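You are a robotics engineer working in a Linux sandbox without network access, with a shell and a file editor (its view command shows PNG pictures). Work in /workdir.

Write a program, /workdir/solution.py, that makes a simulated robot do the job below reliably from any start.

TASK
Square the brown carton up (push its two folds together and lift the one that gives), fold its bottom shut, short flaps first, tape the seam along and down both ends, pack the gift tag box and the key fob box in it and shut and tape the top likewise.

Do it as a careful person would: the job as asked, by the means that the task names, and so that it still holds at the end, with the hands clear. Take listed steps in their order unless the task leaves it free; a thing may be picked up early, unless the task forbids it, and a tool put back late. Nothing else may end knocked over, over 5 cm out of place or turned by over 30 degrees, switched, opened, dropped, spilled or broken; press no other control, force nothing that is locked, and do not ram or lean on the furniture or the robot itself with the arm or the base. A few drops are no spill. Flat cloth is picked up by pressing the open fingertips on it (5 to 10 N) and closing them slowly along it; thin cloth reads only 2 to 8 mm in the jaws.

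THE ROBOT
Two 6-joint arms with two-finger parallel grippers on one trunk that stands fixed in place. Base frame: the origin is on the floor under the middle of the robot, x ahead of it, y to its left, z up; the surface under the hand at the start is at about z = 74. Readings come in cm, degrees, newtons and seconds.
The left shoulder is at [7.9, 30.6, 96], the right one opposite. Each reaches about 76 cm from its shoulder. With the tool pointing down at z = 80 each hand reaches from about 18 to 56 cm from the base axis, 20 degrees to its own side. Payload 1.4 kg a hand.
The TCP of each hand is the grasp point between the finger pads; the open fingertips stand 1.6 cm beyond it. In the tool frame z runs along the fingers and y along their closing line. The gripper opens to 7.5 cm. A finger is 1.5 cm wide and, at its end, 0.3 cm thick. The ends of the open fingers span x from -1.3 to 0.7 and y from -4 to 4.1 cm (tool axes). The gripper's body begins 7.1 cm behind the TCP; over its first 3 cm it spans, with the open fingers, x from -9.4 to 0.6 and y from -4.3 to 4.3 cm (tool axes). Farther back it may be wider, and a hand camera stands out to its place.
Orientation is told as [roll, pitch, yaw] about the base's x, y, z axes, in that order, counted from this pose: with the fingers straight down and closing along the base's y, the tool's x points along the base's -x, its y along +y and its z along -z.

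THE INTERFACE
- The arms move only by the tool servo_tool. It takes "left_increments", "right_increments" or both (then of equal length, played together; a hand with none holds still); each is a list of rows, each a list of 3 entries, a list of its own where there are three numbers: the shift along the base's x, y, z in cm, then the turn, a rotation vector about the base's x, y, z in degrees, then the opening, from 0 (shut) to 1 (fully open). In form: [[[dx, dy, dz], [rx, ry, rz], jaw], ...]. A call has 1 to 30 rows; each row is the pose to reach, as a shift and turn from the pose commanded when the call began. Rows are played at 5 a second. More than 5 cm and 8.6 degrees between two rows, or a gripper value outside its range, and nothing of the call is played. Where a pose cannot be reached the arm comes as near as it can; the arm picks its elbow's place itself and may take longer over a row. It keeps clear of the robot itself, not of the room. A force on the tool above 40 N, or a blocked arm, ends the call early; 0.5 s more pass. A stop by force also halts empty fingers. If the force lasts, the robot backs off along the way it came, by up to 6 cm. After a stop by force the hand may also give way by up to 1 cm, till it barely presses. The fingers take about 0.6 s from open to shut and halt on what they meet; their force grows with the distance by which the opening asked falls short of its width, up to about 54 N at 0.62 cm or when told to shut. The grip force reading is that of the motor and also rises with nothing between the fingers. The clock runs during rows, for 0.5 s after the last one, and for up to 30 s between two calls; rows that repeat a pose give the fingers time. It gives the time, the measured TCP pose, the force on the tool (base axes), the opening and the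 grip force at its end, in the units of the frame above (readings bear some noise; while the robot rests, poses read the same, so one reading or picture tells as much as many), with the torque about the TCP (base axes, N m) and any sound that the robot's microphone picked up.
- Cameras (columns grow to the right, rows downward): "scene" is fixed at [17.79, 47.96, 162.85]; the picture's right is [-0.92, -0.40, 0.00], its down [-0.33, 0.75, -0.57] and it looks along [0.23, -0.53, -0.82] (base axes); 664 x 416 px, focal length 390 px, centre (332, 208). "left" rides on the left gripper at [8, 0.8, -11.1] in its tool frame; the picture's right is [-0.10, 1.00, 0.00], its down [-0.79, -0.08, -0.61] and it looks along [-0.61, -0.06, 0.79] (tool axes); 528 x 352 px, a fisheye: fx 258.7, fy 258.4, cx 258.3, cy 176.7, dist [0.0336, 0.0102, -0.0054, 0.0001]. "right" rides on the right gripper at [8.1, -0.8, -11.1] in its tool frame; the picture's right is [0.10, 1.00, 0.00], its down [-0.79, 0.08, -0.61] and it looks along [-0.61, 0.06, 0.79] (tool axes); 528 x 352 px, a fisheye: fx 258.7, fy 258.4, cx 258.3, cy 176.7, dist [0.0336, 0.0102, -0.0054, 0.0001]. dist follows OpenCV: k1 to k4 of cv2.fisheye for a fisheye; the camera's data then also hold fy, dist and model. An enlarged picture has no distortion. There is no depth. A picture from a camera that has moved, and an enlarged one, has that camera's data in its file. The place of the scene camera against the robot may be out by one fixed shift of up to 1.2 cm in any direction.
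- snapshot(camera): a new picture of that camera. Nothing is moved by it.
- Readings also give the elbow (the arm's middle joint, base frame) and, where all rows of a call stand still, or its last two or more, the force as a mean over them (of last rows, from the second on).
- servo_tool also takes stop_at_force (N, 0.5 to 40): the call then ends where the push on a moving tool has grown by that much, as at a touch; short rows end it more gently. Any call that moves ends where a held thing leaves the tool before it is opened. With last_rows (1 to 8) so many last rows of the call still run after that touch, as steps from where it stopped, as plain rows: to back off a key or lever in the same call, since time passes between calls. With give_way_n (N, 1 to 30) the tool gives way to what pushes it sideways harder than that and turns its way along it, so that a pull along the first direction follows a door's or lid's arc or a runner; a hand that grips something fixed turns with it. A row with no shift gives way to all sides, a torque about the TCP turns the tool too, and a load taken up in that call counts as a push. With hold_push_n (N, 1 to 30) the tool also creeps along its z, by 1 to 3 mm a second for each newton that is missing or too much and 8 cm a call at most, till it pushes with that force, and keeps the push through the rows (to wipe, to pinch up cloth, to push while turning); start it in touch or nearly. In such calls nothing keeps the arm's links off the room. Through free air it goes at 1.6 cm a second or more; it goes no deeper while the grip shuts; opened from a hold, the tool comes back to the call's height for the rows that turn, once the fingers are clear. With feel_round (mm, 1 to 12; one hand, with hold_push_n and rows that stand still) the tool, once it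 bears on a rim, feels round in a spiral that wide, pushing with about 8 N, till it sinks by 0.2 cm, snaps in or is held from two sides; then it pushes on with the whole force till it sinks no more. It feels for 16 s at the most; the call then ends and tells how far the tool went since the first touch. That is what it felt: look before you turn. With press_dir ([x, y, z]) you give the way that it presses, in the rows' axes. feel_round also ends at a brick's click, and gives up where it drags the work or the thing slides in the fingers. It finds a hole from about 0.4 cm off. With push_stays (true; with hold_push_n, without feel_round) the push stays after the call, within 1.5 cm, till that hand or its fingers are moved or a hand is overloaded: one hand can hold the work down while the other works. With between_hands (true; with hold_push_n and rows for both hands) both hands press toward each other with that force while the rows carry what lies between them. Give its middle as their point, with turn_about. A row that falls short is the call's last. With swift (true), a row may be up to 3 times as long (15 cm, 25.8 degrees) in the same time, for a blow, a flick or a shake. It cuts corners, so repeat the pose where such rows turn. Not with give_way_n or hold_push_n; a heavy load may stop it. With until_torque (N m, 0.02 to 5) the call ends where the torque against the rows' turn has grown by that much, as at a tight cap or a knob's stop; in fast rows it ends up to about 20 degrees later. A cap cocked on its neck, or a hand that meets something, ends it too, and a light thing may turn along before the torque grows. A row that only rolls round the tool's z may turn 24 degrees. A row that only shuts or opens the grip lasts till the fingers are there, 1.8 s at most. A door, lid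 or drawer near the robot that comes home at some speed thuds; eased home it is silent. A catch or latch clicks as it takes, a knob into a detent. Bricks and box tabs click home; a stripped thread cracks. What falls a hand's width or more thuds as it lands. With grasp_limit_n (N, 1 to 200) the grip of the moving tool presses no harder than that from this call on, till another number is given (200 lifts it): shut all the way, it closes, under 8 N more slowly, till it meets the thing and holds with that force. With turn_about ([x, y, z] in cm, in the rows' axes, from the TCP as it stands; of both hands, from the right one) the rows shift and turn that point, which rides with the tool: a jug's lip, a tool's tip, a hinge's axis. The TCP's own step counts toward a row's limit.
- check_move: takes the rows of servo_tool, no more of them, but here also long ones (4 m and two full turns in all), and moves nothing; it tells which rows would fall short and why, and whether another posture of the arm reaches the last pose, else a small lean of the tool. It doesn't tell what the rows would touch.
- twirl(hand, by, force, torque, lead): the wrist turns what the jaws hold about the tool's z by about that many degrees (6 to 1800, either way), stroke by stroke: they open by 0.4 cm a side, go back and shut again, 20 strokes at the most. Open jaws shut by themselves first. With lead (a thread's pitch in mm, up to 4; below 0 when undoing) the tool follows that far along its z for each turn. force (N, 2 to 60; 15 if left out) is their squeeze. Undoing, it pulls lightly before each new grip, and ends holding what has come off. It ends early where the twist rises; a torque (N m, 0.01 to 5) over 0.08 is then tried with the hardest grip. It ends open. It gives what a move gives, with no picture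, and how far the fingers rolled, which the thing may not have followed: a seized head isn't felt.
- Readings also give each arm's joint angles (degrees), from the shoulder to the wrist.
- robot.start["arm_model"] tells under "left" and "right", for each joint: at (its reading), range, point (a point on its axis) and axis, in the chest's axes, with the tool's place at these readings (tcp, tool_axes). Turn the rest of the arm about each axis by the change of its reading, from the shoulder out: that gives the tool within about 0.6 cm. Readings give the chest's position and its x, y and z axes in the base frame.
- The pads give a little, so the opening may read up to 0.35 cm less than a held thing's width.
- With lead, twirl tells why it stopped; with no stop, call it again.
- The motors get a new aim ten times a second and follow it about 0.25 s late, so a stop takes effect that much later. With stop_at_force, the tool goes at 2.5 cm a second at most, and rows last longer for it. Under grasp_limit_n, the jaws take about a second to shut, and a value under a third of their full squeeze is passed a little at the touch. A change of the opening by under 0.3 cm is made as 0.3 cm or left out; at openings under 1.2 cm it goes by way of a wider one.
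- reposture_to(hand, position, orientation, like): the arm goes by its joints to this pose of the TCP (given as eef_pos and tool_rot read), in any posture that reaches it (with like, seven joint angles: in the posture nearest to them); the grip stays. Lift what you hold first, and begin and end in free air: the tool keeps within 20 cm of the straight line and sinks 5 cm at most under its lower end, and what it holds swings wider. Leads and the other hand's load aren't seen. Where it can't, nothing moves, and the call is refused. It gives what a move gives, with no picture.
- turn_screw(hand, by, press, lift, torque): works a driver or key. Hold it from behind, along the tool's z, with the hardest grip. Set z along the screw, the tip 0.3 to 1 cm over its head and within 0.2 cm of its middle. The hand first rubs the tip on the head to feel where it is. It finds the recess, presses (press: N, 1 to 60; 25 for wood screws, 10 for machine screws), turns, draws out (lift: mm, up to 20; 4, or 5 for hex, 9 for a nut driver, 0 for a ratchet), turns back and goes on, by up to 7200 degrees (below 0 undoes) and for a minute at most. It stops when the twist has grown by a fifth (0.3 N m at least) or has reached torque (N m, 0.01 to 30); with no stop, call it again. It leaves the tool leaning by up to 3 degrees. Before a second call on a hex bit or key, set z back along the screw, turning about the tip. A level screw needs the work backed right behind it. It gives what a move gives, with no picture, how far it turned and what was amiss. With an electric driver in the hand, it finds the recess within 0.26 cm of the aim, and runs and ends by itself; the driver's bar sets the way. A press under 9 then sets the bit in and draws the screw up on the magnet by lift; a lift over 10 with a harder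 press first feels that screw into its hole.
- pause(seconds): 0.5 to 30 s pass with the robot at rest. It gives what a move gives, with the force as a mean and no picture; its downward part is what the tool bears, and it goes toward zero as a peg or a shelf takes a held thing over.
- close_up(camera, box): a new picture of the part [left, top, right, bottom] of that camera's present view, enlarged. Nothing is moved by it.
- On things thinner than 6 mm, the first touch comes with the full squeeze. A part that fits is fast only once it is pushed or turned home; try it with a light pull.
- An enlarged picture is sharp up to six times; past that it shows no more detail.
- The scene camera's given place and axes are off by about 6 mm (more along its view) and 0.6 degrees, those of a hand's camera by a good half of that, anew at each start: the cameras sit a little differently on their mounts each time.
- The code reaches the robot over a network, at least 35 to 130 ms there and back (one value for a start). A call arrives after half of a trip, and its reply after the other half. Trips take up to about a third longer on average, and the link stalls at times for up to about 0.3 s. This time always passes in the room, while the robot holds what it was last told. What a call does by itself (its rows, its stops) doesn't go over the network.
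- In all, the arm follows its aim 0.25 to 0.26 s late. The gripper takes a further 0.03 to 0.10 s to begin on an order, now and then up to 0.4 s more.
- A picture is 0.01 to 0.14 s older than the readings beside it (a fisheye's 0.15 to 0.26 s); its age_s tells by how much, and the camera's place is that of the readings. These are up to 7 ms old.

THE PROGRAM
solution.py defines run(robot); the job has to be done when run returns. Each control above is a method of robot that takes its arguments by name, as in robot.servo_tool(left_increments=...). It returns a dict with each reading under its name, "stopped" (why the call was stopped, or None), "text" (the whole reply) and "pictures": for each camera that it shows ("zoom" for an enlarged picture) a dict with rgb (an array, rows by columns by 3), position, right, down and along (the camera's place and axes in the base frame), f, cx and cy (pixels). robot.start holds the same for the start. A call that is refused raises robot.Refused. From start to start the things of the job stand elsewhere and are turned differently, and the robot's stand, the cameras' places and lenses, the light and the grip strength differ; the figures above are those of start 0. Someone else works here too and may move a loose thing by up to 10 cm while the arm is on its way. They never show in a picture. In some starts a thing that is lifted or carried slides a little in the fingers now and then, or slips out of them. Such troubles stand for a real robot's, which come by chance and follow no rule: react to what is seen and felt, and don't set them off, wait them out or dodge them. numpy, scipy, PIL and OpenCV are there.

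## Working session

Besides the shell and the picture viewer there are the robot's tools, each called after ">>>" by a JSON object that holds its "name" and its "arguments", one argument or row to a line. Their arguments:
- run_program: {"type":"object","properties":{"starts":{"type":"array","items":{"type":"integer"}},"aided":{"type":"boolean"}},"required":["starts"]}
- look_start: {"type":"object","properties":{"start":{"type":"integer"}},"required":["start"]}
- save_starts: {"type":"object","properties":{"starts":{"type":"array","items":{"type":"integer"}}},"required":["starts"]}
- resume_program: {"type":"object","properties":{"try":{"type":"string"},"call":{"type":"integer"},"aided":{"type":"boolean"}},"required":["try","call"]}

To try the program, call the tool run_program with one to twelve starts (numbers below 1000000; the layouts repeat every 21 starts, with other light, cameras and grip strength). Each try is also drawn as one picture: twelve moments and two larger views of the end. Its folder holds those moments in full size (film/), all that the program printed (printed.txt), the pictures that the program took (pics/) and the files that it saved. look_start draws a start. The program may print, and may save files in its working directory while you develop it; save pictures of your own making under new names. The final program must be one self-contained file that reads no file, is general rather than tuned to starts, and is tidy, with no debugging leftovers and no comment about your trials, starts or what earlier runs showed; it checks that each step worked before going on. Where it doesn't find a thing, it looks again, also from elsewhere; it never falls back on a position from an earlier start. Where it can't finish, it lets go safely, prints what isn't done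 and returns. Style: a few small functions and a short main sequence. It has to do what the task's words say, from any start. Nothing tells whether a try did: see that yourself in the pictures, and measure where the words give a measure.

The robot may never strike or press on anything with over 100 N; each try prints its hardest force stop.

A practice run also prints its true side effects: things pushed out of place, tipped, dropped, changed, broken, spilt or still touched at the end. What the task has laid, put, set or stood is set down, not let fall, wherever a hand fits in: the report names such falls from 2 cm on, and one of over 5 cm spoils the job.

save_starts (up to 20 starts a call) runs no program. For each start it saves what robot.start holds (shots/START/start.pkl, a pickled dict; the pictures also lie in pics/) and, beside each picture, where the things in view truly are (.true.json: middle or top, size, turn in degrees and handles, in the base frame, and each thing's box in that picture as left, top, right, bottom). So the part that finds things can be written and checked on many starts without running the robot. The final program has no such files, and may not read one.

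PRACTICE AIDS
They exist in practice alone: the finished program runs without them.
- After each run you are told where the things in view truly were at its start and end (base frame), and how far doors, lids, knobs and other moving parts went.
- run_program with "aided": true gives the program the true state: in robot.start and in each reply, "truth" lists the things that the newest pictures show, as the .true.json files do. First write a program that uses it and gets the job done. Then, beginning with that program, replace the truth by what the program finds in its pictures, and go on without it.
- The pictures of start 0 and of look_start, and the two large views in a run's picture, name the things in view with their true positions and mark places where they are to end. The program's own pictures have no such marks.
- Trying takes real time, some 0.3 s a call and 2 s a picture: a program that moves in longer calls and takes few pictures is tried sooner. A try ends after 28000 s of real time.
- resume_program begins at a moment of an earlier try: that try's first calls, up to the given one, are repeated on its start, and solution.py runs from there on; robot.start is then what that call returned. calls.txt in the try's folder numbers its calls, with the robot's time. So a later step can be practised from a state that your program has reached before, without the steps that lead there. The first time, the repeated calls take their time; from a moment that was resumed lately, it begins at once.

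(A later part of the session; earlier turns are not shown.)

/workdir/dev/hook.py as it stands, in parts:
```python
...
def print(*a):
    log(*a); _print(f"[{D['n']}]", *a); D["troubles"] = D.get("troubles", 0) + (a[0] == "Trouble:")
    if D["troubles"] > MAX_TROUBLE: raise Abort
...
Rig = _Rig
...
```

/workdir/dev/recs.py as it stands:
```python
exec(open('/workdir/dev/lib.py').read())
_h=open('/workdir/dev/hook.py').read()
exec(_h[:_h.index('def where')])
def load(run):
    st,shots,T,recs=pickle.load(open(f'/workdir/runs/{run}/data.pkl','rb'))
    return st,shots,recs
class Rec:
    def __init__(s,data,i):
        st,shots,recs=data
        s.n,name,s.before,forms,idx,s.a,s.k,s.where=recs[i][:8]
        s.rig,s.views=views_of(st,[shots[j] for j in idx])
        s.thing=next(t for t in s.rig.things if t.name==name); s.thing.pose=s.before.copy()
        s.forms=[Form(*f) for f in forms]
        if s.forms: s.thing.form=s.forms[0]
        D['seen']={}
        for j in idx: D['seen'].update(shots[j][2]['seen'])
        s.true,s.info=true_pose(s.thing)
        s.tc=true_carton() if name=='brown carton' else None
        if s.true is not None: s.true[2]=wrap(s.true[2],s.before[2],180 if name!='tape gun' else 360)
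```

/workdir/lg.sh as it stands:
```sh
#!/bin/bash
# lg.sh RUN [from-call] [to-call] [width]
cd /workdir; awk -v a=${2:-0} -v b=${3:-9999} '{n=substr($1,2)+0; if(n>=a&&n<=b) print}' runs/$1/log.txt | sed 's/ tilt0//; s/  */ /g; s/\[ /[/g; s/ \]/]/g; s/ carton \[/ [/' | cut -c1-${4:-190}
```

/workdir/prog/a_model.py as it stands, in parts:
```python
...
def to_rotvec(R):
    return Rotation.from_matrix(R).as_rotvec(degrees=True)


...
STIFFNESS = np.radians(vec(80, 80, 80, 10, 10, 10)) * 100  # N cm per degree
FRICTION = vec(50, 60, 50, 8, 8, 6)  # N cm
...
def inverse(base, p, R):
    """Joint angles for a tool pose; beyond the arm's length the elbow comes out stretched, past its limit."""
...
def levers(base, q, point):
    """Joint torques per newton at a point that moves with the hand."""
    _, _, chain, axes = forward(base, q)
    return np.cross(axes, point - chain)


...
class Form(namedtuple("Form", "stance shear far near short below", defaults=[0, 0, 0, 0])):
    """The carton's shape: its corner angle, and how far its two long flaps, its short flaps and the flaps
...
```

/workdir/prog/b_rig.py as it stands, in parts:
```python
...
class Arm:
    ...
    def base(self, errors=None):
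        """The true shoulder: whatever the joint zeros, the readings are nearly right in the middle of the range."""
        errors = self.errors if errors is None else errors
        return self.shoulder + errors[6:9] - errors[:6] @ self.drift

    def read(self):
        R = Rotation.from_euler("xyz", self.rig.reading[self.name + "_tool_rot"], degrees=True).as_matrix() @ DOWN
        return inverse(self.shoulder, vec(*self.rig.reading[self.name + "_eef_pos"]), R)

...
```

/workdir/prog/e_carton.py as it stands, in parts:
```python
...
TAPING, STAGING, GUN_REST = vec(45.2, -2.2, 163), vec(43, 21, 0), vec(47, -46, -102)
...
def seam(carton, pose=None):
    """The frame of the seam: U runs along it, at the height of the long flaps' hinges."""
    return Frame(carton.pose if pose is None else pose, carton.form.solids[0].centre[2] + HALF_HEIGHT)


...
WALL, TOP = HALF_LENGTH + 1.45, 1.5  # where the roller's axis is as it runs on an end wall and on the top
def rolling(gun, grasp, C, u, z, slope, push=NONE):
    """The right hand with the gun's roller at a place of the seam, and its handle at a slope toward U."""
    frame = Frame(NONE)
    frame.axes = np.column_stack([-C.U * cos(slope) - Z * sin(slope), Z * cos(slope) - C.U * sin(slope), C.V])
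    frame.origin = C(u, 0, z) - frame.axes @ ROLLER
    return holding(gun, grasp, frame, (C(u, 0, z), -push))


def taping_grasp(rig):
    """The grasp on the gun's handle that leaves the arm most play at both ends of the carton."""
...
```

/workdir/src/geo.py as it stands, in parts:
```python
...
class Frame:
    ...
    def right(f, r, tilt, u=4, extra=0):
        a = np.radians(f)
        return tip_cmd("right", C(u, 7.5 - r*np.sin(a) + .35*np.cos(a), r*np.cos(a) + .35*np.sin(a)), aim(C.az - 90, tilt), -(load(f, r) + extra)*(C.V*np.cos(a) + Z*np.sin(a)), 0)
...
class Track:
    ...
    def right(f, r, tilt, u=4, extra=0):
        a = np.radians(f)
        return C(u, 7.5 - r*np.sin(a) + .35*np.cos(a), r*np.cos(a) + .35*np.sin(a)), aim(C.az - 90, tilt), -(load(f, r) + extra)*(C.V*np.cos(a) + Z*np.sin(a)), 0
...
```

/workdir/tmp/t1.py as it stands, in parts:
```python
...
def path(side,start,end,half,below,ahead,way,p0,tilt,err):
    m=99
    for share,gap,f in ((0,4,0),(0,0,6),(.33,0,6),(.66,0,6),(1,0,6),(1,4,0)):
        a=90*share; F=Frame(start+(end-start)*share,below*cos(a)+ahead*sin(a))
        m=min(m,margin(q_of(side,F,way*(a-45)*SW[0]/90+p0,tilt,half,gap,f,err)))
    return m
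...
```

```bash
cd /workdir; ls runs | tail -20; ./lg.sh 089_start16 245 340 170
```

```text
076_start13
077_start13
078_start13
079_start13
080_start13
081_start13
082_start13
083_start13
084_start13
085_start10
085_start16
085_start20
085_start8
086_start12
086_start19
087_start19
088_start10
088_start13
089_start16
089_start8
[247 470s] find<fold_flaps #22 303/0.90 d0.4 st88,59,46,98 [45.1 -1.8 161.2] err [0.2 0.2 -0.4] z86.6 th87 FB43 RB102 BB45 LB102
[247 470s] ===== taping the bottom
[250 474s] confirm<shut_flaps #23 124/0.82 d0.3 st88,48,46,101 [45.3 -1.6 161.1] err [0.4 0.3 -0.6] z86.6 th87 FB43 RB102 BB45 LB102
[251 481s] shut_flaps l miss[-0.6 0.5 -0.4] [44.8 -1.9 -18.3] z86.6 th87 FB91 RB102 BB91 LB102
[254 483s] find<tape_shut #24 143/0.97 d0.1 st88,92,91,102 [45.2 -1.7 161.3] err [0.4 0.2 -0.4] z86.6 th87 FB91 RB102 BB91 LB102
[257 488s] confirm<take #25 91/0.86 d0.8 gun [46.9 -47.2 -99.8] err [-0.1 -0.5 1.2] 
[262 506s] run_tape<tape_shut heard: rip
[262 506s] run_tape r miss[-0.1 -0.1 -0.3] [44.8 -1.9 -18.3] z86.6 th87 FB91 RB102 BB91 LB102
[263 508s] run_tape<tape_shut heard: rip, rip
[263 508s] run_tape r miss[-0.4 0. 0.5] [44.8 -1.9 -18.3] z86.6 th87 FB91 RB102 BB91 LB102
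[264 514s] run_tape<tape_shut heard: rip
[264 514s] run_tape r miss[0.1 -0.1 -0.5] [44.8 -1.9 -18.3] z86.6 th87 FB91 RB102 BB91 LB102
[265 517s] run_tape<tape_shut heard: rip
[265 517s] run_tape r miss[0.5 -0.2 -0.5] [44.8 -1.9 -18.3] z86.6 th87 FB91 RB102 BB91 LB102
[266 522s] run_tape l miss[0.1 0. -0.] [44.8 -1.9 -18.3] z86.6 th87 FB91 RB102 BB91 LB102
[268 531s] run_tape<tape_shut heard: rip, rip, rip, rip
[269 538s] run_tape<tape_shut heard: rip, rip, rip
[270 540s] run_tape<tape_shut heard: rip
[270 540s] run_tape r miss[0.2 -0.1 -0.3] [44.8 -1.9 -18.3] z86.6 th87 FB90 RB102 BB91 LB102
[272 546s] run_tape<tape_shut heard: rip
[272 546s] run_tape l miss[-0.3 0.3 -0.2] [44.8 -1.9 -18.3] z86.6 th87 FB90 RB102 BB91 LB102
[273 551s] run_tape r miss[0. -0. 0.3] [44.8 -1.9 -18.3] z86.6 th87 FB90 RB102 BB91 LB102
[274 557s] run_tape<tape_shut heard: snap, rip, rip
[274 557s] run_tape r miss[0.9 0.2 5.6] [44.8 -1.9 -18.3] z86.6 th87 FB90 RB102 BB91 LB102
[275 558s] run_tape r miss[0.1 0.3 0.8] [44.8 -1.9 -18.3] z86.6 th87 FB90 RB102 BB91 LB102
[276 562s] run_tape l miss[-0.1 0. -0.1] [44.8 -1.9 -18.3] z86.6 th87 FB90 RB102 BB91 LB102
[278 568s] run_tape<tape_shut heard: snap
[278 568s] run_tape r miss[-0.1 0.1 0.2] [44.8 -1.9 -18.3] z86.6 th87 FB90 RB102 BB91 LB102
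[285 584s] find<tape_shut #26 80/0.90 d1.4 gun [46.6 -47.3 -100.9] err [-0.1 -0.5 1.1] 
[291 591s] find<tape_shut #27 314/0.86 d0.3 st88,89,88,98 [45.1 -1.9 162.2] err [0.3 -0. 0.5] z86.6 th87 FB90 RB102 BB91 LB102
[291 591s] ===== packing the boxes
[297 600s] confirm<centre #28 245/0.74 d0.4 st89,89,88,98 [44.7 -2. 162.2] err [-0.1 -0.1 0.5] z86.6 th87 FB90 BB91 LB102
[298 606s] centre l miss[-0.1 0. -0.4] r miss[-0.1 0.1 0.1] [45.6 -2. -0.1] z86.6 th87 FB90 BB91 LB102
[304 612s] find<turn_to #29 295/0.82 d1.7 st88,88,87,98 [45.8 -2.1 180.] err [0.1 -0.1 0.1] z86.6 th87 FB90 RB102 BB91 LB102
[310 622s] confirm<tumble #30 175/0.64 d0.5 st87,88,87,98 [45.4 -1.7 179.6] err [-0.2 0.3 -0.3] z86.6 th87 FB90 BB91 LB102
[311 626s] tumble l miss[-0.2 -0.1 0.2] r miss[-0.1 0.2 0.4] [45.8 -2.2 -0.1] z86.6 th87 FB90 BB91 LB102
[312 631s] tumble l miss[-0.1 -0.1 -0.1] r miss[-0.2 0.1 -0.2] [43.7 -2.1 0.2] z86.7 tilt5 th87 FB90 BB90 LB102
[313 634s] tumble l miss[-0.2 -0.1 -0.1] r miss[-0. 0. -0.1] [43.8 -2. -1.1] z85.4 tilt3 th87 FB90 BB90 LB101
[314 635s] tumble l miss[-0. 0. -0.] r miss[-0. 0.1 -0.1] [43.8 -2. -1.1] z85.4 tilt3 th87 FB90 BB90 LB101
[320 643s] find<turn_to #31 258/0.82 d0.3 on90,90,89,98 [43.9 -1.7 178.8] err [0.1 0.2 -0.1] z85.4 tilt3 th87 FB90 RB101 BB90 LB101
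[326 652s] confirm<tumble #32 161/0.74 d0.5 on90,90,89,98 [43.7 -2.2 178.5] err [-0. -0.2 -0.4] z85.4 tilt3 th87 FB90 BB90 LB101
[327 656s] tumble l miss[-0.4 -0.1 0.2] r miss[-0. 0.2 0.3] [43.9 -1.9 0.2] z85.5 tilt3 th87 FB90 BB90 LB101
[328 661s] tumble l miss[-0.3 -0.1 -0.2] r miss[-0.1 0.1 0.] [44.6 -2.1 178.] z80.8 tilt5 th87 FB90 BB90 LB101
[329 664s] tumble l miss[-0.2 -0.1 -0.2] r miss[-0.1 0.3 -0.1] [44.8 -2.1 179.4] z79.2 th87 FB90 BB90 LB101
[330 665s] tumble l miss[-0.1 -0. -0.2] r miss[-0.1 0.1 -0.] [44.8 -2.1 179.4] z79.2 th87 FB90 BB90 LB101
[336 673s] find<turn_to #33 299/0.90 d0.4 st93,1,0,-2 [44.9 -2. 179.8] err [0.1 0.1 0.3] z79.2 th87 FB90 RB101 BB90 LB101
[339 677s] find<pack #34 39/0.78 d0.1 tag [61. 12.4 -11.7] err [-0.1 0.5 -0.7] z77.7
```

```bash
cd /workdir; ./lg.sh 089_start8 338 480 170 | grep -v "^\[.*travel" | head -90; ls exp src
```

```text
[341 622s] find<fold_flaps #38 286/0.84 d0.7 st89,58,44,97 [44.9 -1.6 161.4] err [0. 0.2 0.1] z86.6 th87 FB43 RB102 BB46 LB102
[341 622s] ===== taping the bottom
[344 626s] confirm<shut_flaps #39 130/0.84 d0.3 st88,48,44,102 [45.2 -1.4 161.4] err [0.3 0.3 -0.] z86.6 th87 FB43 RB102 BB46 LB102
[345 633s] shut_flaps l miss[-0.6 0.4 -0.3] [44.9 -1.6 -18.6] z86.6 th87 FB91 RB102 BB91 LB102
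[348 635s] find<tape_shut #40 113/0.86 d0.1 st88,91,79,102 [45.2 -1.4 161.2] err [0.3 0.2 -0.2] z86.6 th87 FB91 RB102 BB91 LB102
[351 640s] confirm<take #41 100/0.88 d0.1 gun [47. -45.3 -102.4] err [0.1 -0.5 0.6] 
[356 654s] run_tape<tape_shut heard: rip
[356 654s] run_tape r miss[-0. -0.1 -0.1] [44.9 -1.6 -18.6] z86.6 th87 FB91 RB102 BB91 LB102
[357 657s] run_tape<tape_shut heard: rip, rip
[357 657s] run_tape r miss[-0.3 -0. 0.3] [44.9 -1.6 -18.6] z86.6 th87 FB91 RB102 BB91 LB102
[358 663s] run_tape r miss[-0. -0. -0.5] [44.9 -1.6 -18.6] z86.6 th87 FB91 RB102 BB91 LB102
[359 666s] run_tape<tape_shut heard: rip
[359 666s] run_tape r miss[0.6 -0.2 -0.4] [44.9 -1.6 -18.6] z86.6 th87 FB91 RB102 BB91 LB102
[360 671s] run_tape l miss[0. -0. -0.1] [44.9 -1.6 -18.6] z86.6 th87 FB91 RB102 BB91 LB102
[362 680s] run_tape<tape_shut heard: rip, rip, rip, rip
[363 686s] run_tape<tape_shut heard: rip, rip, rip
[364 688s] run_tape<tape_shut heard: rip
[364 688s] run_tape r miss[0.2 -0.2 -0.2] [44.9 -1.6 -18.6] z86.6 th87 FB91 RB102 BB90 LB102
[366 694s] run_tape l miss[-0.1 0.3 -0.2] [44.9 -1.6 -18.6] z86.6 th87 FB91 RB102 BB91 LB102
[367 699s] run_tape r miss[0.1 0. 0.2] [44.9 -1.6 -18.6] z86.6 th87 FB91 RB102 BB91 LB102
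[368 704s] run_tape<tape_shut heard: rip
[368 704s] run_tape r miss[0.1 0. 0.2] [44.9 -1.6 -18.6] z86.6 th87 FB91 RB102 BB91 LB102
[369 706s] run_tape r miss[-0. -0.1 -0.1] [44.9 -1.6 -18.6] z86.6 th87 FB91 RB102 BB91 LB102
[370 709s] run_tape l miss[0. -0.1 -0.1] [44.9 -1.6 -18.5] z86.6 th87 FB90 RB102 BB91 LB102
[372 715s] run_tape<tape_shut heard: snap
[372 715s] run_tape r miss[-0. -0.2 0.1] [44.9 -1.6 -18.5] z86.6 th87 FB90 RB102 BB91 LB102
[379 731s] find<tape_shut #42 85/0.89 d0.4 gun [46.9 -46.4 -101.5] err [-0. -0.4 0.5] 
[385 738s] find<tape_shut #43 274/0.75 d0.5 st88,89,89,97 [45. -1.8 161.6] err [0.2 -0.2 0.1] z86.6 th87 FB90 RB102 BB91 LB102
[388 742s] confirm<shut_flaps #44 98/0.76 d0.3 st88,90,89,97 [45.1 -1.5 160.8] err [0.2 0.1 -0.6] z86.6 th87 FB90 RB102 BB91 LB102
[389 749s] shut_flaps l miss[-1.7 0.9 -0.3] [45.1 -1.3 -18.8] z86.6 th87 FB91 RB102 BB91 LB102
[392 751s] find<tape_shut #45 110/0.72 d0.5 st88,89,84,98 [45.4 -1.1 161.8] err [0.4 0.1 0.6] z86.6 th87 FB91 RB102 BB91 LB102
[395 755s] confirm<take #46 98/0.87 d0.1 gun [47. -46.4 -101.5] err [0.1 -0.4 0.5] 
[400 776s] run_tape<tape_shut heard: rip
[400 776s] run_tape r miss[-0. -0.1 -0.1] [45. -1.2 -18.7] z86.6 th87 FB91 BB91 LB102
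[401 778s] run_tape<tape_shut heard: rip, rip
[401 778s] run_tape r miss[-0.3 0. 0.2] [45. -1.2 -18.7] z86.6 th87 FB91 BB91 LB102
[402 784s] run_tape r miss[0.1 -0.1 -0.6] [45. -1.2 -18.7] z86.6 th87 FB91 BB91 LB102
[403 787s] run_tape<tape_shut heard: rip
[403 787s] run_tape r miss[0.5 -0.4 -0.5] [45. -1.2 -18.7] z86.6 th87 FB91 BB91 LB102
[404 792s] run_tape l miss[0.1 0.1 -0.1] [45.1 -1.2 -18.7] z86.6 th87 FB91 BB91 LB102
[406 801s] run_tape<tape_shut heard: rip, rip, rip, rip
[407 808s] run_tape<tape_shut heard: rip, rip, rip, rip
[408 809s] run_tape<tape_shut heard: rip
[408 809s] run_tape r miss[0.3 -0.1 -0.2] [45.1 -1.2 -18.6] z86.6 th87 FB90 BB91 LB102
[410 815s] run_tape l miss[-0.2 0.4 -0.1] [45.1 -1.2 -18.6] z86.6 th87 FB90 BB91 LB102
[411 820s] run_tape r miss[0.1 -0. 0.1] [45.1 -1.2 -18.6] z86.6 th87 FB90 BB91 LB102
[412 826s] run_tape<tape_shut heard: rip, rip
[412 826s] run_tape r miss[-0. 0. 0.2] [45.1 -1.3 -18.7] z86.6 th87 FB90 BB91 LB102
[413 827s] run_tape r miss[-0.1 -0.1 -0.2] [45.1 -1.3 -18.7] z86.6 th87 FB90 BB91 LB102
[414 831s] run_tape l miss[-0. 0.1 -0.1] [45.1 -1.3 -18.8] z86.6 th87 FB90 BB91 LB102
[416 837s] run_tape<tape_shut heard: snap
[416 837s] run_tape r miss[0.1 -0. 0.] [45.1 -1.3 -18.8] z86.6 th87 FB90 BB91 LB102
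[423 853s] find<tape_shut #47 83/0.89 d1.1 gun [46.5 -47. -100.3] err [0. -0.4 0.7] 
[429 860s] find<tape_shut #48 306/0.81 d0.4 st88,89,89,97 [45.2 -1.4 161.6] err [0.1 -0.1 0.3] z86.6 th87 FB90 RB102 BB91 LB102
[429 860s] ===== packing the boxes
[435 869s] confirm<centre #49 281/0.84 d0.1 st88,89,89,97 [45.2 -1.4 162.4] err [0.1 -0.1 1.1] z86.6 th87 FB90 BB91 LB102
[436 875s] centre l miss[-0.1 -0. -0.5] r miss[0.1 0. -0.] [46.1 -2.1 -0.2] z86.6 th87 FB90 BB91 LB102
[442 881s] find<turn_to #50 275/0.79 d1.5 st89,87,85,97 [46. -2. 179.] err [-0.1 0.1 -0.8] z86.6 th87 FB90 RB102 BB91 LB102
[448 890s] confirm<tumble #51 203/0.75 d0.3 st88,87,85,97 [46.1 -2.3 179.3] err [0.1 -0.2 -0.5] z86.6 th87 FB90 BB91 LB102
[449 893s] tumble l miss[-0.3 -0.2 0.1] r miss[-0.1 0.1 0.1] [46.2 -2.1 -0.9] z86.6 th87 FB90 BB91 LB102
[450 899s] tumble l miss[0. -0.1 0.] r miss[-0.3 0.2 -0.2] [43.4 -2. -2.] z87.1 tilt5 th87 FB90 BB90 LB102
[451 902s] tumble l miss[-0.1 -0.1 -0.1] r miss[0.1 -0. -0.1] [43.4 -2. -2.8] z85.3 tilt3 th87 FB90 BB90 LB101
[452 903s] tumble l miss[-0. -0.2 -0.1] r miss[0. 0.1 -0.2] [43.4 -2. -2.8] z85.3 tilt3 th87 FB90 BB90 LB101
[458 911s] find<turn_to #52 308/0.86 d0.7 on90,90,90,97 [43.3 -1.8 177.6] err [-0.1 0.2 0.4] z85.3 tilt3 th87 FB90 RB101 BB90 LB101
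[464 920s] confirm<tumble #53 147/0.67 d0.9 on90,90,90,97 [43.3 -2.7 179.1] err [-0.2 -0.8 2.] z85.3 tilt3 th87 FB90 BB90 LB101
[465 924s] tumble l miss[-0.4 -0.2 0.2] r miss[0.1 0. 0.2] [43.5 -2.1 -1.4] z85.4 tilt3 th87 FB90 BB90 LB101
[466 930s] tumble l miss[-0.1 -0.2 -0.] r miss[-0.1 0.1 -0.1] [44.5 -2.2 177.1] z81.0 tilt5 th87 FB90 BB90 LB101
[467 932s] tumble l miss[-0.2 -0.1 -0.1] r miss[-0. 0.1 -0.1] [44.7 -2.2 178.5] z79.2 th87 FB90 BB90 LB100
[468 934s] tumble l miss[-0. -0.1 -0.1] r miss[-0. 0.1 -0.] [44.7 -2.2 178.5] z79.2 th87 FB90 BB90 LB100
[474 941s] find<turn_to #54 293/0.86 d0.1 st93,-0,-1,-0 [44.5 -2.1 178.6] err [-0.2 0.1 0.1] z79.2 th87 FB90 BB90 LB100
[477 946s] find<pack #55 32/0.63 d0.4 tag [60.9 12.6 -13.3] err [-0. 0.3 -0.3] z77.7
exp:
e1.py
e10.py
e11.py
e12.py
e13.py
e14.py
e15.py
e16.py
e17.py
e18.py
e19.py
e2.py
e20.py
e21.py
e22.py
e23.py
e24.py
e25.py
e26.py
e27.py
e28.py
e29.py
e3.py
e30.py
e31.py
e32.py
e33.py
e34.py
e35.py
e36.py
e37.py
e38.py
e39.py
e4.py
e40.py
e41.py
e42.py
e43.py
e44.py
e45.py
e46.py
e47.py
e48.py
e49.py
e5.py
e50.py
e51.py
e52.py
e53.py
e54.py
e6.py
e7.py
e8.py
e9.py

src:
dev.py
geo.py
kin.py
more.py
```

```bash
cd /workdir; cat dev/ed.py; cat > tmp/k1.py <<'E'
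import sys,pickle
sys.path.insert(0,'/workdir')
src=''.join(open(f'/workdir/prog/{n}.py').read() for n in ('a_model','b_rig','c_see','d_handle','e_carton','f_main'))
exec(src)
np.set_printoptions(precision=2,suppress=True,linewidth=200)
class R: start=pickle.load(open('/workdir/runs/089_start8/data.pkl','rb'))[0]
rig=Rig(R)
for form in (Form("standing",87.4,90,90,98),Form("standing",92.6,90,90,98,90)):
    rig.carton.form,rig.carton.pose=form,TAPING
    C=seam(rig.carton); g=taping_grasp(rig); print(C.origin,to_rotvec(g[1]))
    for u,z,s,n in [(-WALL,-4.6,87,C.U),(-WALL,0,87,C.U),(-10,TOP,87,Z),(-3,TOP,76,Z),(4,TOP,50,Z),(9.6,TOP,44,Z),(WALL,-1,44,C.U),(WALL,-5.8,44,C.U)]:
        G=rolling(rig.gun,g,C,u,z,s); q=inverse(rig.right.base(),G.p,G.R); L=levers(rig.right.base(),q,C(u,0,z))
        Cm=L.T@np.diag(np.radians(1)/STIFFNESS)@L
        print(u,z,s,'q',q.round(),'lever',(L@n).round(),'K',round(1/(n@Cm@n),1),'defl',(Cm@n*6)@C.axes,'fric N',round((np.abs(L@n)*FRICTION*np.radians(1)/STIFFNESS).sum()/(n@Cm@n),1))
E
python3 tmp/k1.py; ./lg.sh 089_start8 60 215 170 | grep -v "push_folds" | head -70
```

```text
def sub(f,a,b):
    f={'a':'a_model','b':'b_rig','c':'c_see','d':'d_handle','e':'e_carton','f':'f_main'}.get(f,f); f=f if '/' in f else f'/workdir/prog/{f}.py'
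    s=open(f).read(); assert s.count(a)==1,(f,a,s.count(a)); open(f,'w').write(s.replace(a,b))
def span(f,a,b,new):
    """replace from a up to (not including) b"""
    f={'a':'a_model','b':'b_rig','c':'c_see','d':'d_handle','e':'e_carton','f':'f_main'}.get(f,f); f=f if '/' in f else f'/workdir/prog/{f}.py'
    s=open(f).read(); assert s.count(a)==1,(f,a,s.count(a)); i=s.index(a); j=s.index(b,i+1) if b else len(s); open(f,'w').write(s[:i]+new+s[j:])
[45.2 -2.2 91.7] [179.75   0.     9.42]
-12.45 -4.6 87 q [ 10.  34.  75.  -6. -62. -14.] lever [ 38.   8.  27.  25. -18.  25.] K 0.5 defl [11.22  0.67 -2.34] fric N 0.5
-12.45 0 87 q [ 10.  34.  64.   4. -62. -14.] lever [ 38.   4.  23.  25. -18.  25.] K 0.5 defl [11.03  0.58 -2.07] fric N 0.5
-10 1.5 87 q [ 12.  29.  70.   4. -61. -14.] lever [  0. -51. -38. -13.  -3.   2.] K 1.5 defl [-2.04 -1.52  4.11] fric N 1.1
-3 1.5 76 q [ 21.   5. 102.  -7. -51. -21.] lever [  0. -47. -45. -19.  -2.  -3.] K 1.1 defl [-3.65 -2.69  5.44] fric N 0.9
4 1.5 50 q [ 47. -21. 134. -19. -22. -42.] lever [  0. -43. -53. -28.   1. -13.] K 0.7 defl [-3.95 -4.46  9.18] fric N 0.6
9.6 1.5 44 q [ 66. -26. 141. -21.  -3. -46.] lever [  0. -38. -50. -25.   1. -16.] K 0.7 defl [-2.5  -4.11  8.16] fric N 0.7
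12.45 -1 44 q [ 73. -24. 146. -28.   4. -46.] lever [ 38.   0.   0.   0. -17.  20.] K 1.2 defl [ 5.16 -2.24 -1.98] fric N 0.6
12.45 -5.8 44 q [ 73. -18. 155. -43.   4. -46.] lever [ 38.   0.   0.   0. -17.  20.] K 1.2 defl [ 5.16 -2.24 -1.98] fric N 0.6
[45.2  -2.2  84.28] [177.78   0.    28.16]
-12.45 -4.6 87 q [ 12.  39.  71.  13. -56. -31.] lever [ 38.  14.  32.  30. -20.  24.] K 0.5 defl [13.18  0.61 -2.37] fric N 0.5
-12.45 0 87 q [ 12.  38.  61.  23. -56. -31.] lever [ 38.  10.  28.  30. -20.  24.] K 0.5 defl [12.93  0.47 -2.1 ] fric N 0.5
-10 1.5 87 q [ 13.  33.  68.  22. -54. -30.] lever [  0. -51. -37. -12.  -7.   2.] K 1.5 defl [-2.09 -2.38  4.13] fric N 1.1
-3 1.5 76 q [ 23.   8. 104.   2. -43. -31.] lever [  0. -47. -44. -19.  -3.  -3.] K 1.1 defl [-4.   -3.64  5.35] fric N 0.9
4 1.5 50 q [ 53. -16. 140. -20.  -8. -43.] lever [  0. -42. -50. -26.   3. -13.] K 0.7 defl [-3.89 -5.11  8.3 ] fric N 0.7
9.6 1.5 44 q [ 72. -18. 146. -26.  11. -45.] lever [  0. -37. -45. -22.   4. -15.] K 0.9 defl [-2.3  -4.12  6.77] fric N 0.8
12.45 -1 44 q [ 78. -14. 150. -33.  18. -43.] lever [ 38.  -1.  -4.  -2. -19.  19.] K 1.1 defl [ 5.42 -3.11 -1.84] fric N 0.6
12.45 -5.8 44 q [ 78.  -3. 156. -50.  18. -43.] lever [ 38.  -2.  -4.  -2. -19.  19.] K 1.1 defl [ 5.43 -3.15 -1.83] fric N 0.6
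[60 91s] relocate<make_room #6 42/0.57 d0.4 tag [50.4 12. -1.2] err [-0.9 0.6 -0.2] z77.7
[65 100s] confirm<take #7 81/1.00 d1.2 tag [51.3 11.1 -0.2] err [-0. -0.3 0.8] z77.7
[73 115s] relocate<make_room #8 80/1.00 d0.3 tag [61.1 12.2 -11.9] err [0.2 -0.1 1.1] z77.7
[77 123s] confirm<slide #9 97/0.61 d0.7 [54.5 -40.4 -106.3] err [0.8 0.6 1.] z74.6 th2 
[79 136s] slide r miss[-0.1 -0.3 -0.3] [41.6 -12.4 -104.7] z74.6 th2 
[85 142s] find<lay_out #10 165/0.67 d3.3 [41.6 -11.9 -103.6] err [-0.1 0.5 1.1] z74.6 th2 
[91 150s] NOT FOUND confirm<slide #11 134/0.44 d0.0 [41.6 -11.9 -103.6] err [-0.1 0.5 1.1] z74.6 th2 
[91 150s] Trouble: the brown carton has been moved
[99 161s] find<lay_out #12 153/0.53 d0.4 [42. -11.8 -103.2] err [0.4 0.6 1.5] z74.6 th2 
[105 168s] confirm<slide #13 146/0.49 d0.3 [41.7 -12.1 -102.8] err [0.1 0.3 1.9] z74.6 th2 
[106 175s] slide l miss[-0.2 0. -0.3] r miss[-0.1 -0.1 -0.3] [40.3 -9.8 -89.8] z74.6 th2 
[112 181s] find<lay_out #14 164/0.58 d1.4 [40.3 -10.3 -88.9] err [0.1 -0.5 1.] z74.6 th2 
[117 193s] confirm<take #15 92/1.00 d2.3 gun [48.8 -65.7 -20.9] err [1.7 -0.6 2.1] 
[117 193s] Trouble: the tape gun has been moved
[122 198s] find<relocate #16 78/1.00 d0.5 gun [48.4 -65.4 -20.9] err [1.3 -0.3 2.1] 
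[127 210s] confirm<take #17 83/0.97 d0.6 gun [48.8 -65.8 -20.7] err [1.7 -0.7 2.3] 
[135 226s] relocate<make_room #18 76/0.99 d0.7 gun [47.1 -45.3 -101.1] err [0.2 -0.5 1.9] 
[179 300s] calib 0.81 L[-0. 0.6 -0.5 0.6 -1.2 1.3 -0.1 0.3 0.1] R[-0.6 0.3 -0. 3. -1.5 -1.1 0.1 -0.3 -0.2] [40.1 -9.7 -89.9] err [-0.1 0.1 -0.1] z74.6 th2 
[179 300s] ===== squaring the carton up
[185 311s] confirm<meet_folds #19 193/0.77 d0.5 [40. -10.2 -90.6] err [-0.3 -0.4 -0.7] z74.6 th2 
[207 363s] find<square_up #20 163/0.51 d1.0 ly86,0,0,0 [40. -3. -92.3] err [-0.1 -0.3 -1.3] z81.9 th89 
[207 363s] ===== folding the bottom shut
[213 376s] confirm<centre #21 255/0.62 d0.3 ly90,0,0,0 [40.1 -2.7 -89.5] err [-0. 0. 1.6] z81.9 th89 
[214 382s] centre l miss[-0. 0. 0.] r miss[-0.1 0. 0.1] [40.4 -4.3 -89.7] z81.8 th84 
```

```bash
cd /workdir; cat dev/shots.py; python3 - <<'E'
import pickle
S=pickle.load(open('runs/089_start8/data.pkl','rb'))[1]
print([(i,s[0][0],s[2]['n']) for i,s in enumerate(S) if 370<s[2]['n']<460])
E
```

```text
"""shots.py RUN:call,call ... -> tmp/m.png of the raw pictures at those calls (turned upright)"""
exec(open('/workdir/dev/recs.py').read())
ims=[]; A=[a for a in sys.argv[1:] if ':' in a]; O=[a for a in sys.argv[1:] if ':' not in a]
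for a in A:
    run,c=a.split(':'); shots=load(run)[1]; lo,hi=(map(int,c.split('-'))) if '-' in c else (0,0)
    for h,p,r in shots:
        if (lo<=r['n']<=hi) if hi else str(r['n']) in c.split(','):
            im=np.ascontiguousarray(np.uint8(p['rgb'])[::-1,::-1]); cv2.putText(im,f"{run[-2:]} {r['n']} {h}",(40,24),0,.7,(255,255,0),2); ims.append(im)
sheet(ims,int(O[0]) if O else 3,float(O[1]) if len(O)>1 else 1.2)
[(87, 'r', 379), (88, 'l', 382), (89, 'r', 385), (90, 'l', 388), (91, 'r', 392), (92, 'r', 395), (93, 'r', 423), (94, 'l', 426), (95, 'r', 429), (96, 'l', 433), (97, 'r', 435), (98, 'l', 439), (99, 'r', 442), (100, 'l', 446), (101, 'r', 448), (102, 'l', 455), (103, 'r', 458)]
```

```bash
cd /workdir; python3 dev/shots.py 089_start8:382,385,426,429,439,442,455,458,461,471 3 1.1
```

```text
(no output)
```

View /workdir/tmp/m.png

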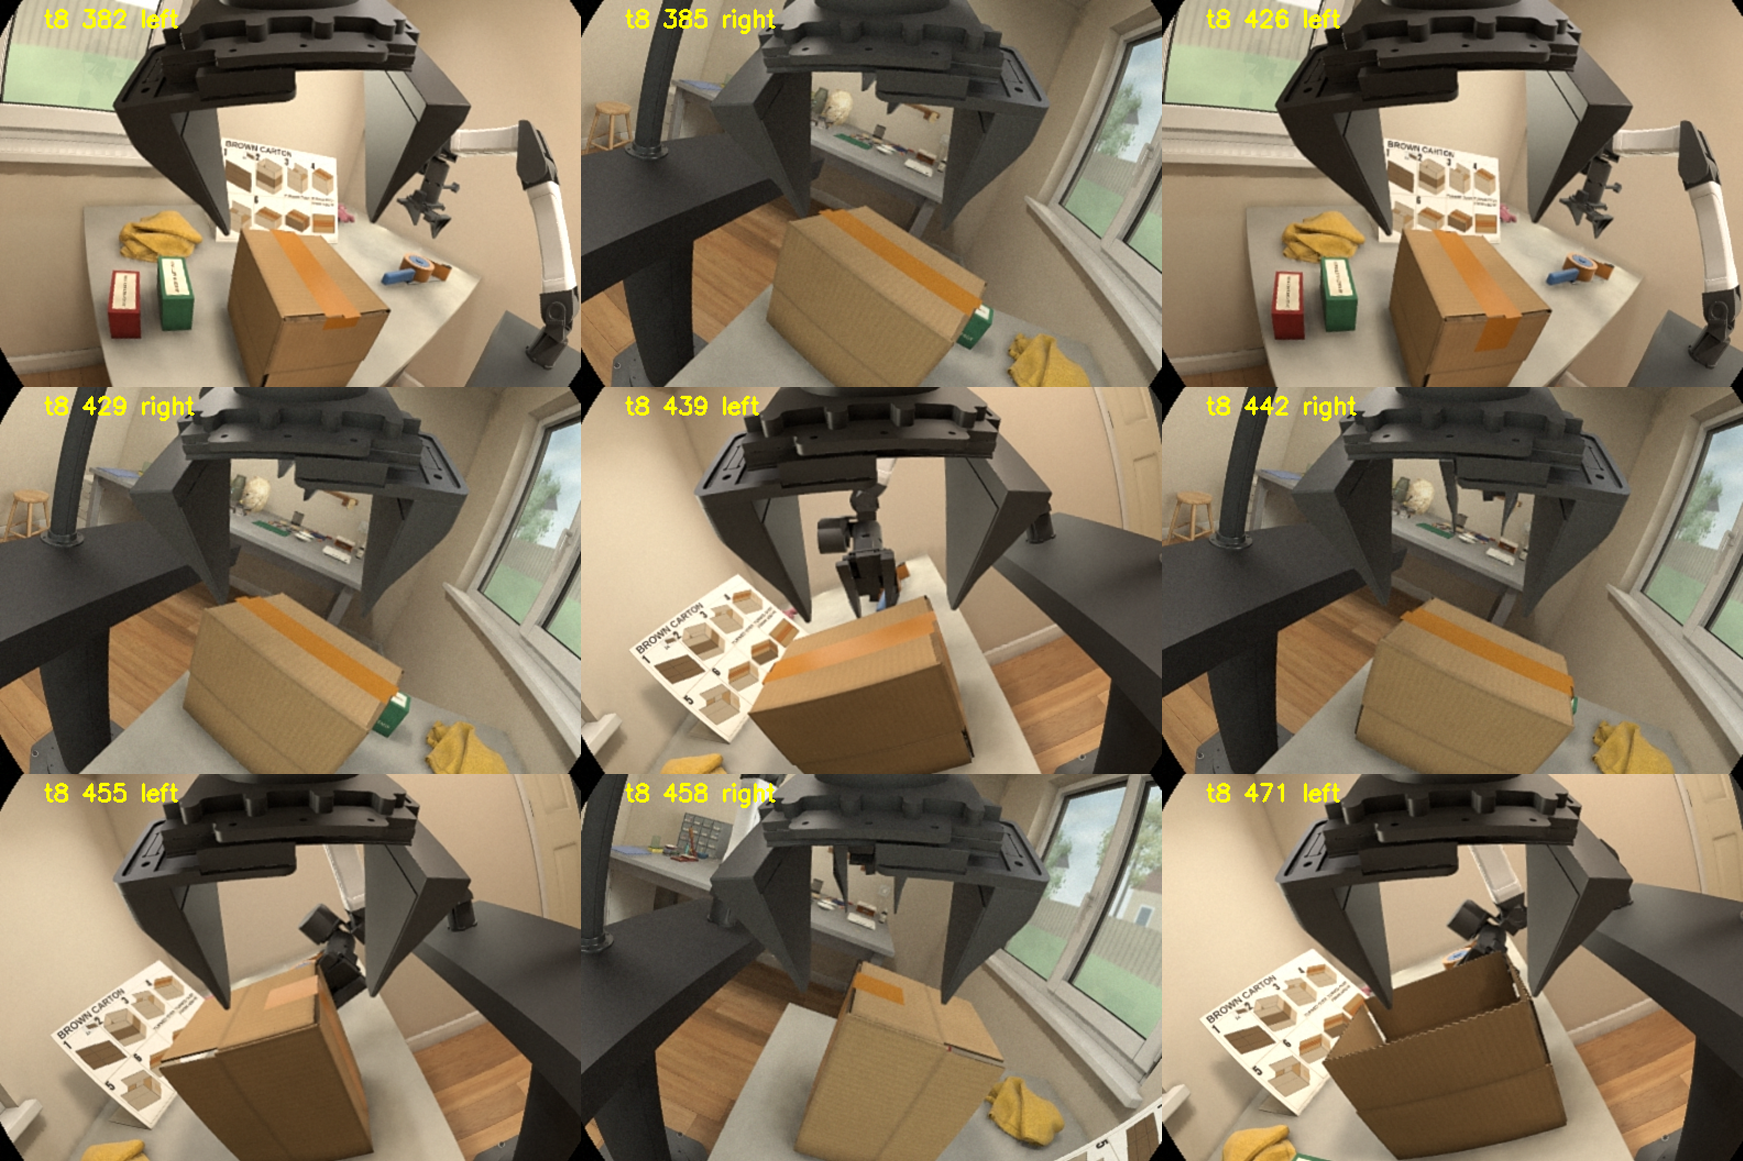

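```bash
cd /workdir; cat > tmp/z1.py <<'E'
import pickle,cv2,numpy as np
S={s[2]['n']:s[1] for s in pickle.load(open('runs/089_start8/data.pkl','rb'))[1]}
out=[]
for n,(x,y) in [(382,(305,285)),(426,(305,295)),(439,(310,220)),(442,(235,215)),(455,(265,195)),(458,(270,200)),(385,(350,265)),(429,(345,280))]:
    im=np.ascontiguousarray(np.uint8(S[n]['rgb'])[::-1,::-1])[y-40:y+40,x-50:x+50]
    out.append(cv2.resize(im,(450,360),interpolation=cv2.INTER_CUBIC))
cv2.imwrite('tmp/m.png',np.vstack([np.hstack(out[:4]),np.hstack(out[4:])])[...,::-1])
E
python3 tmp/z1.py
```

```text
(no output)
```

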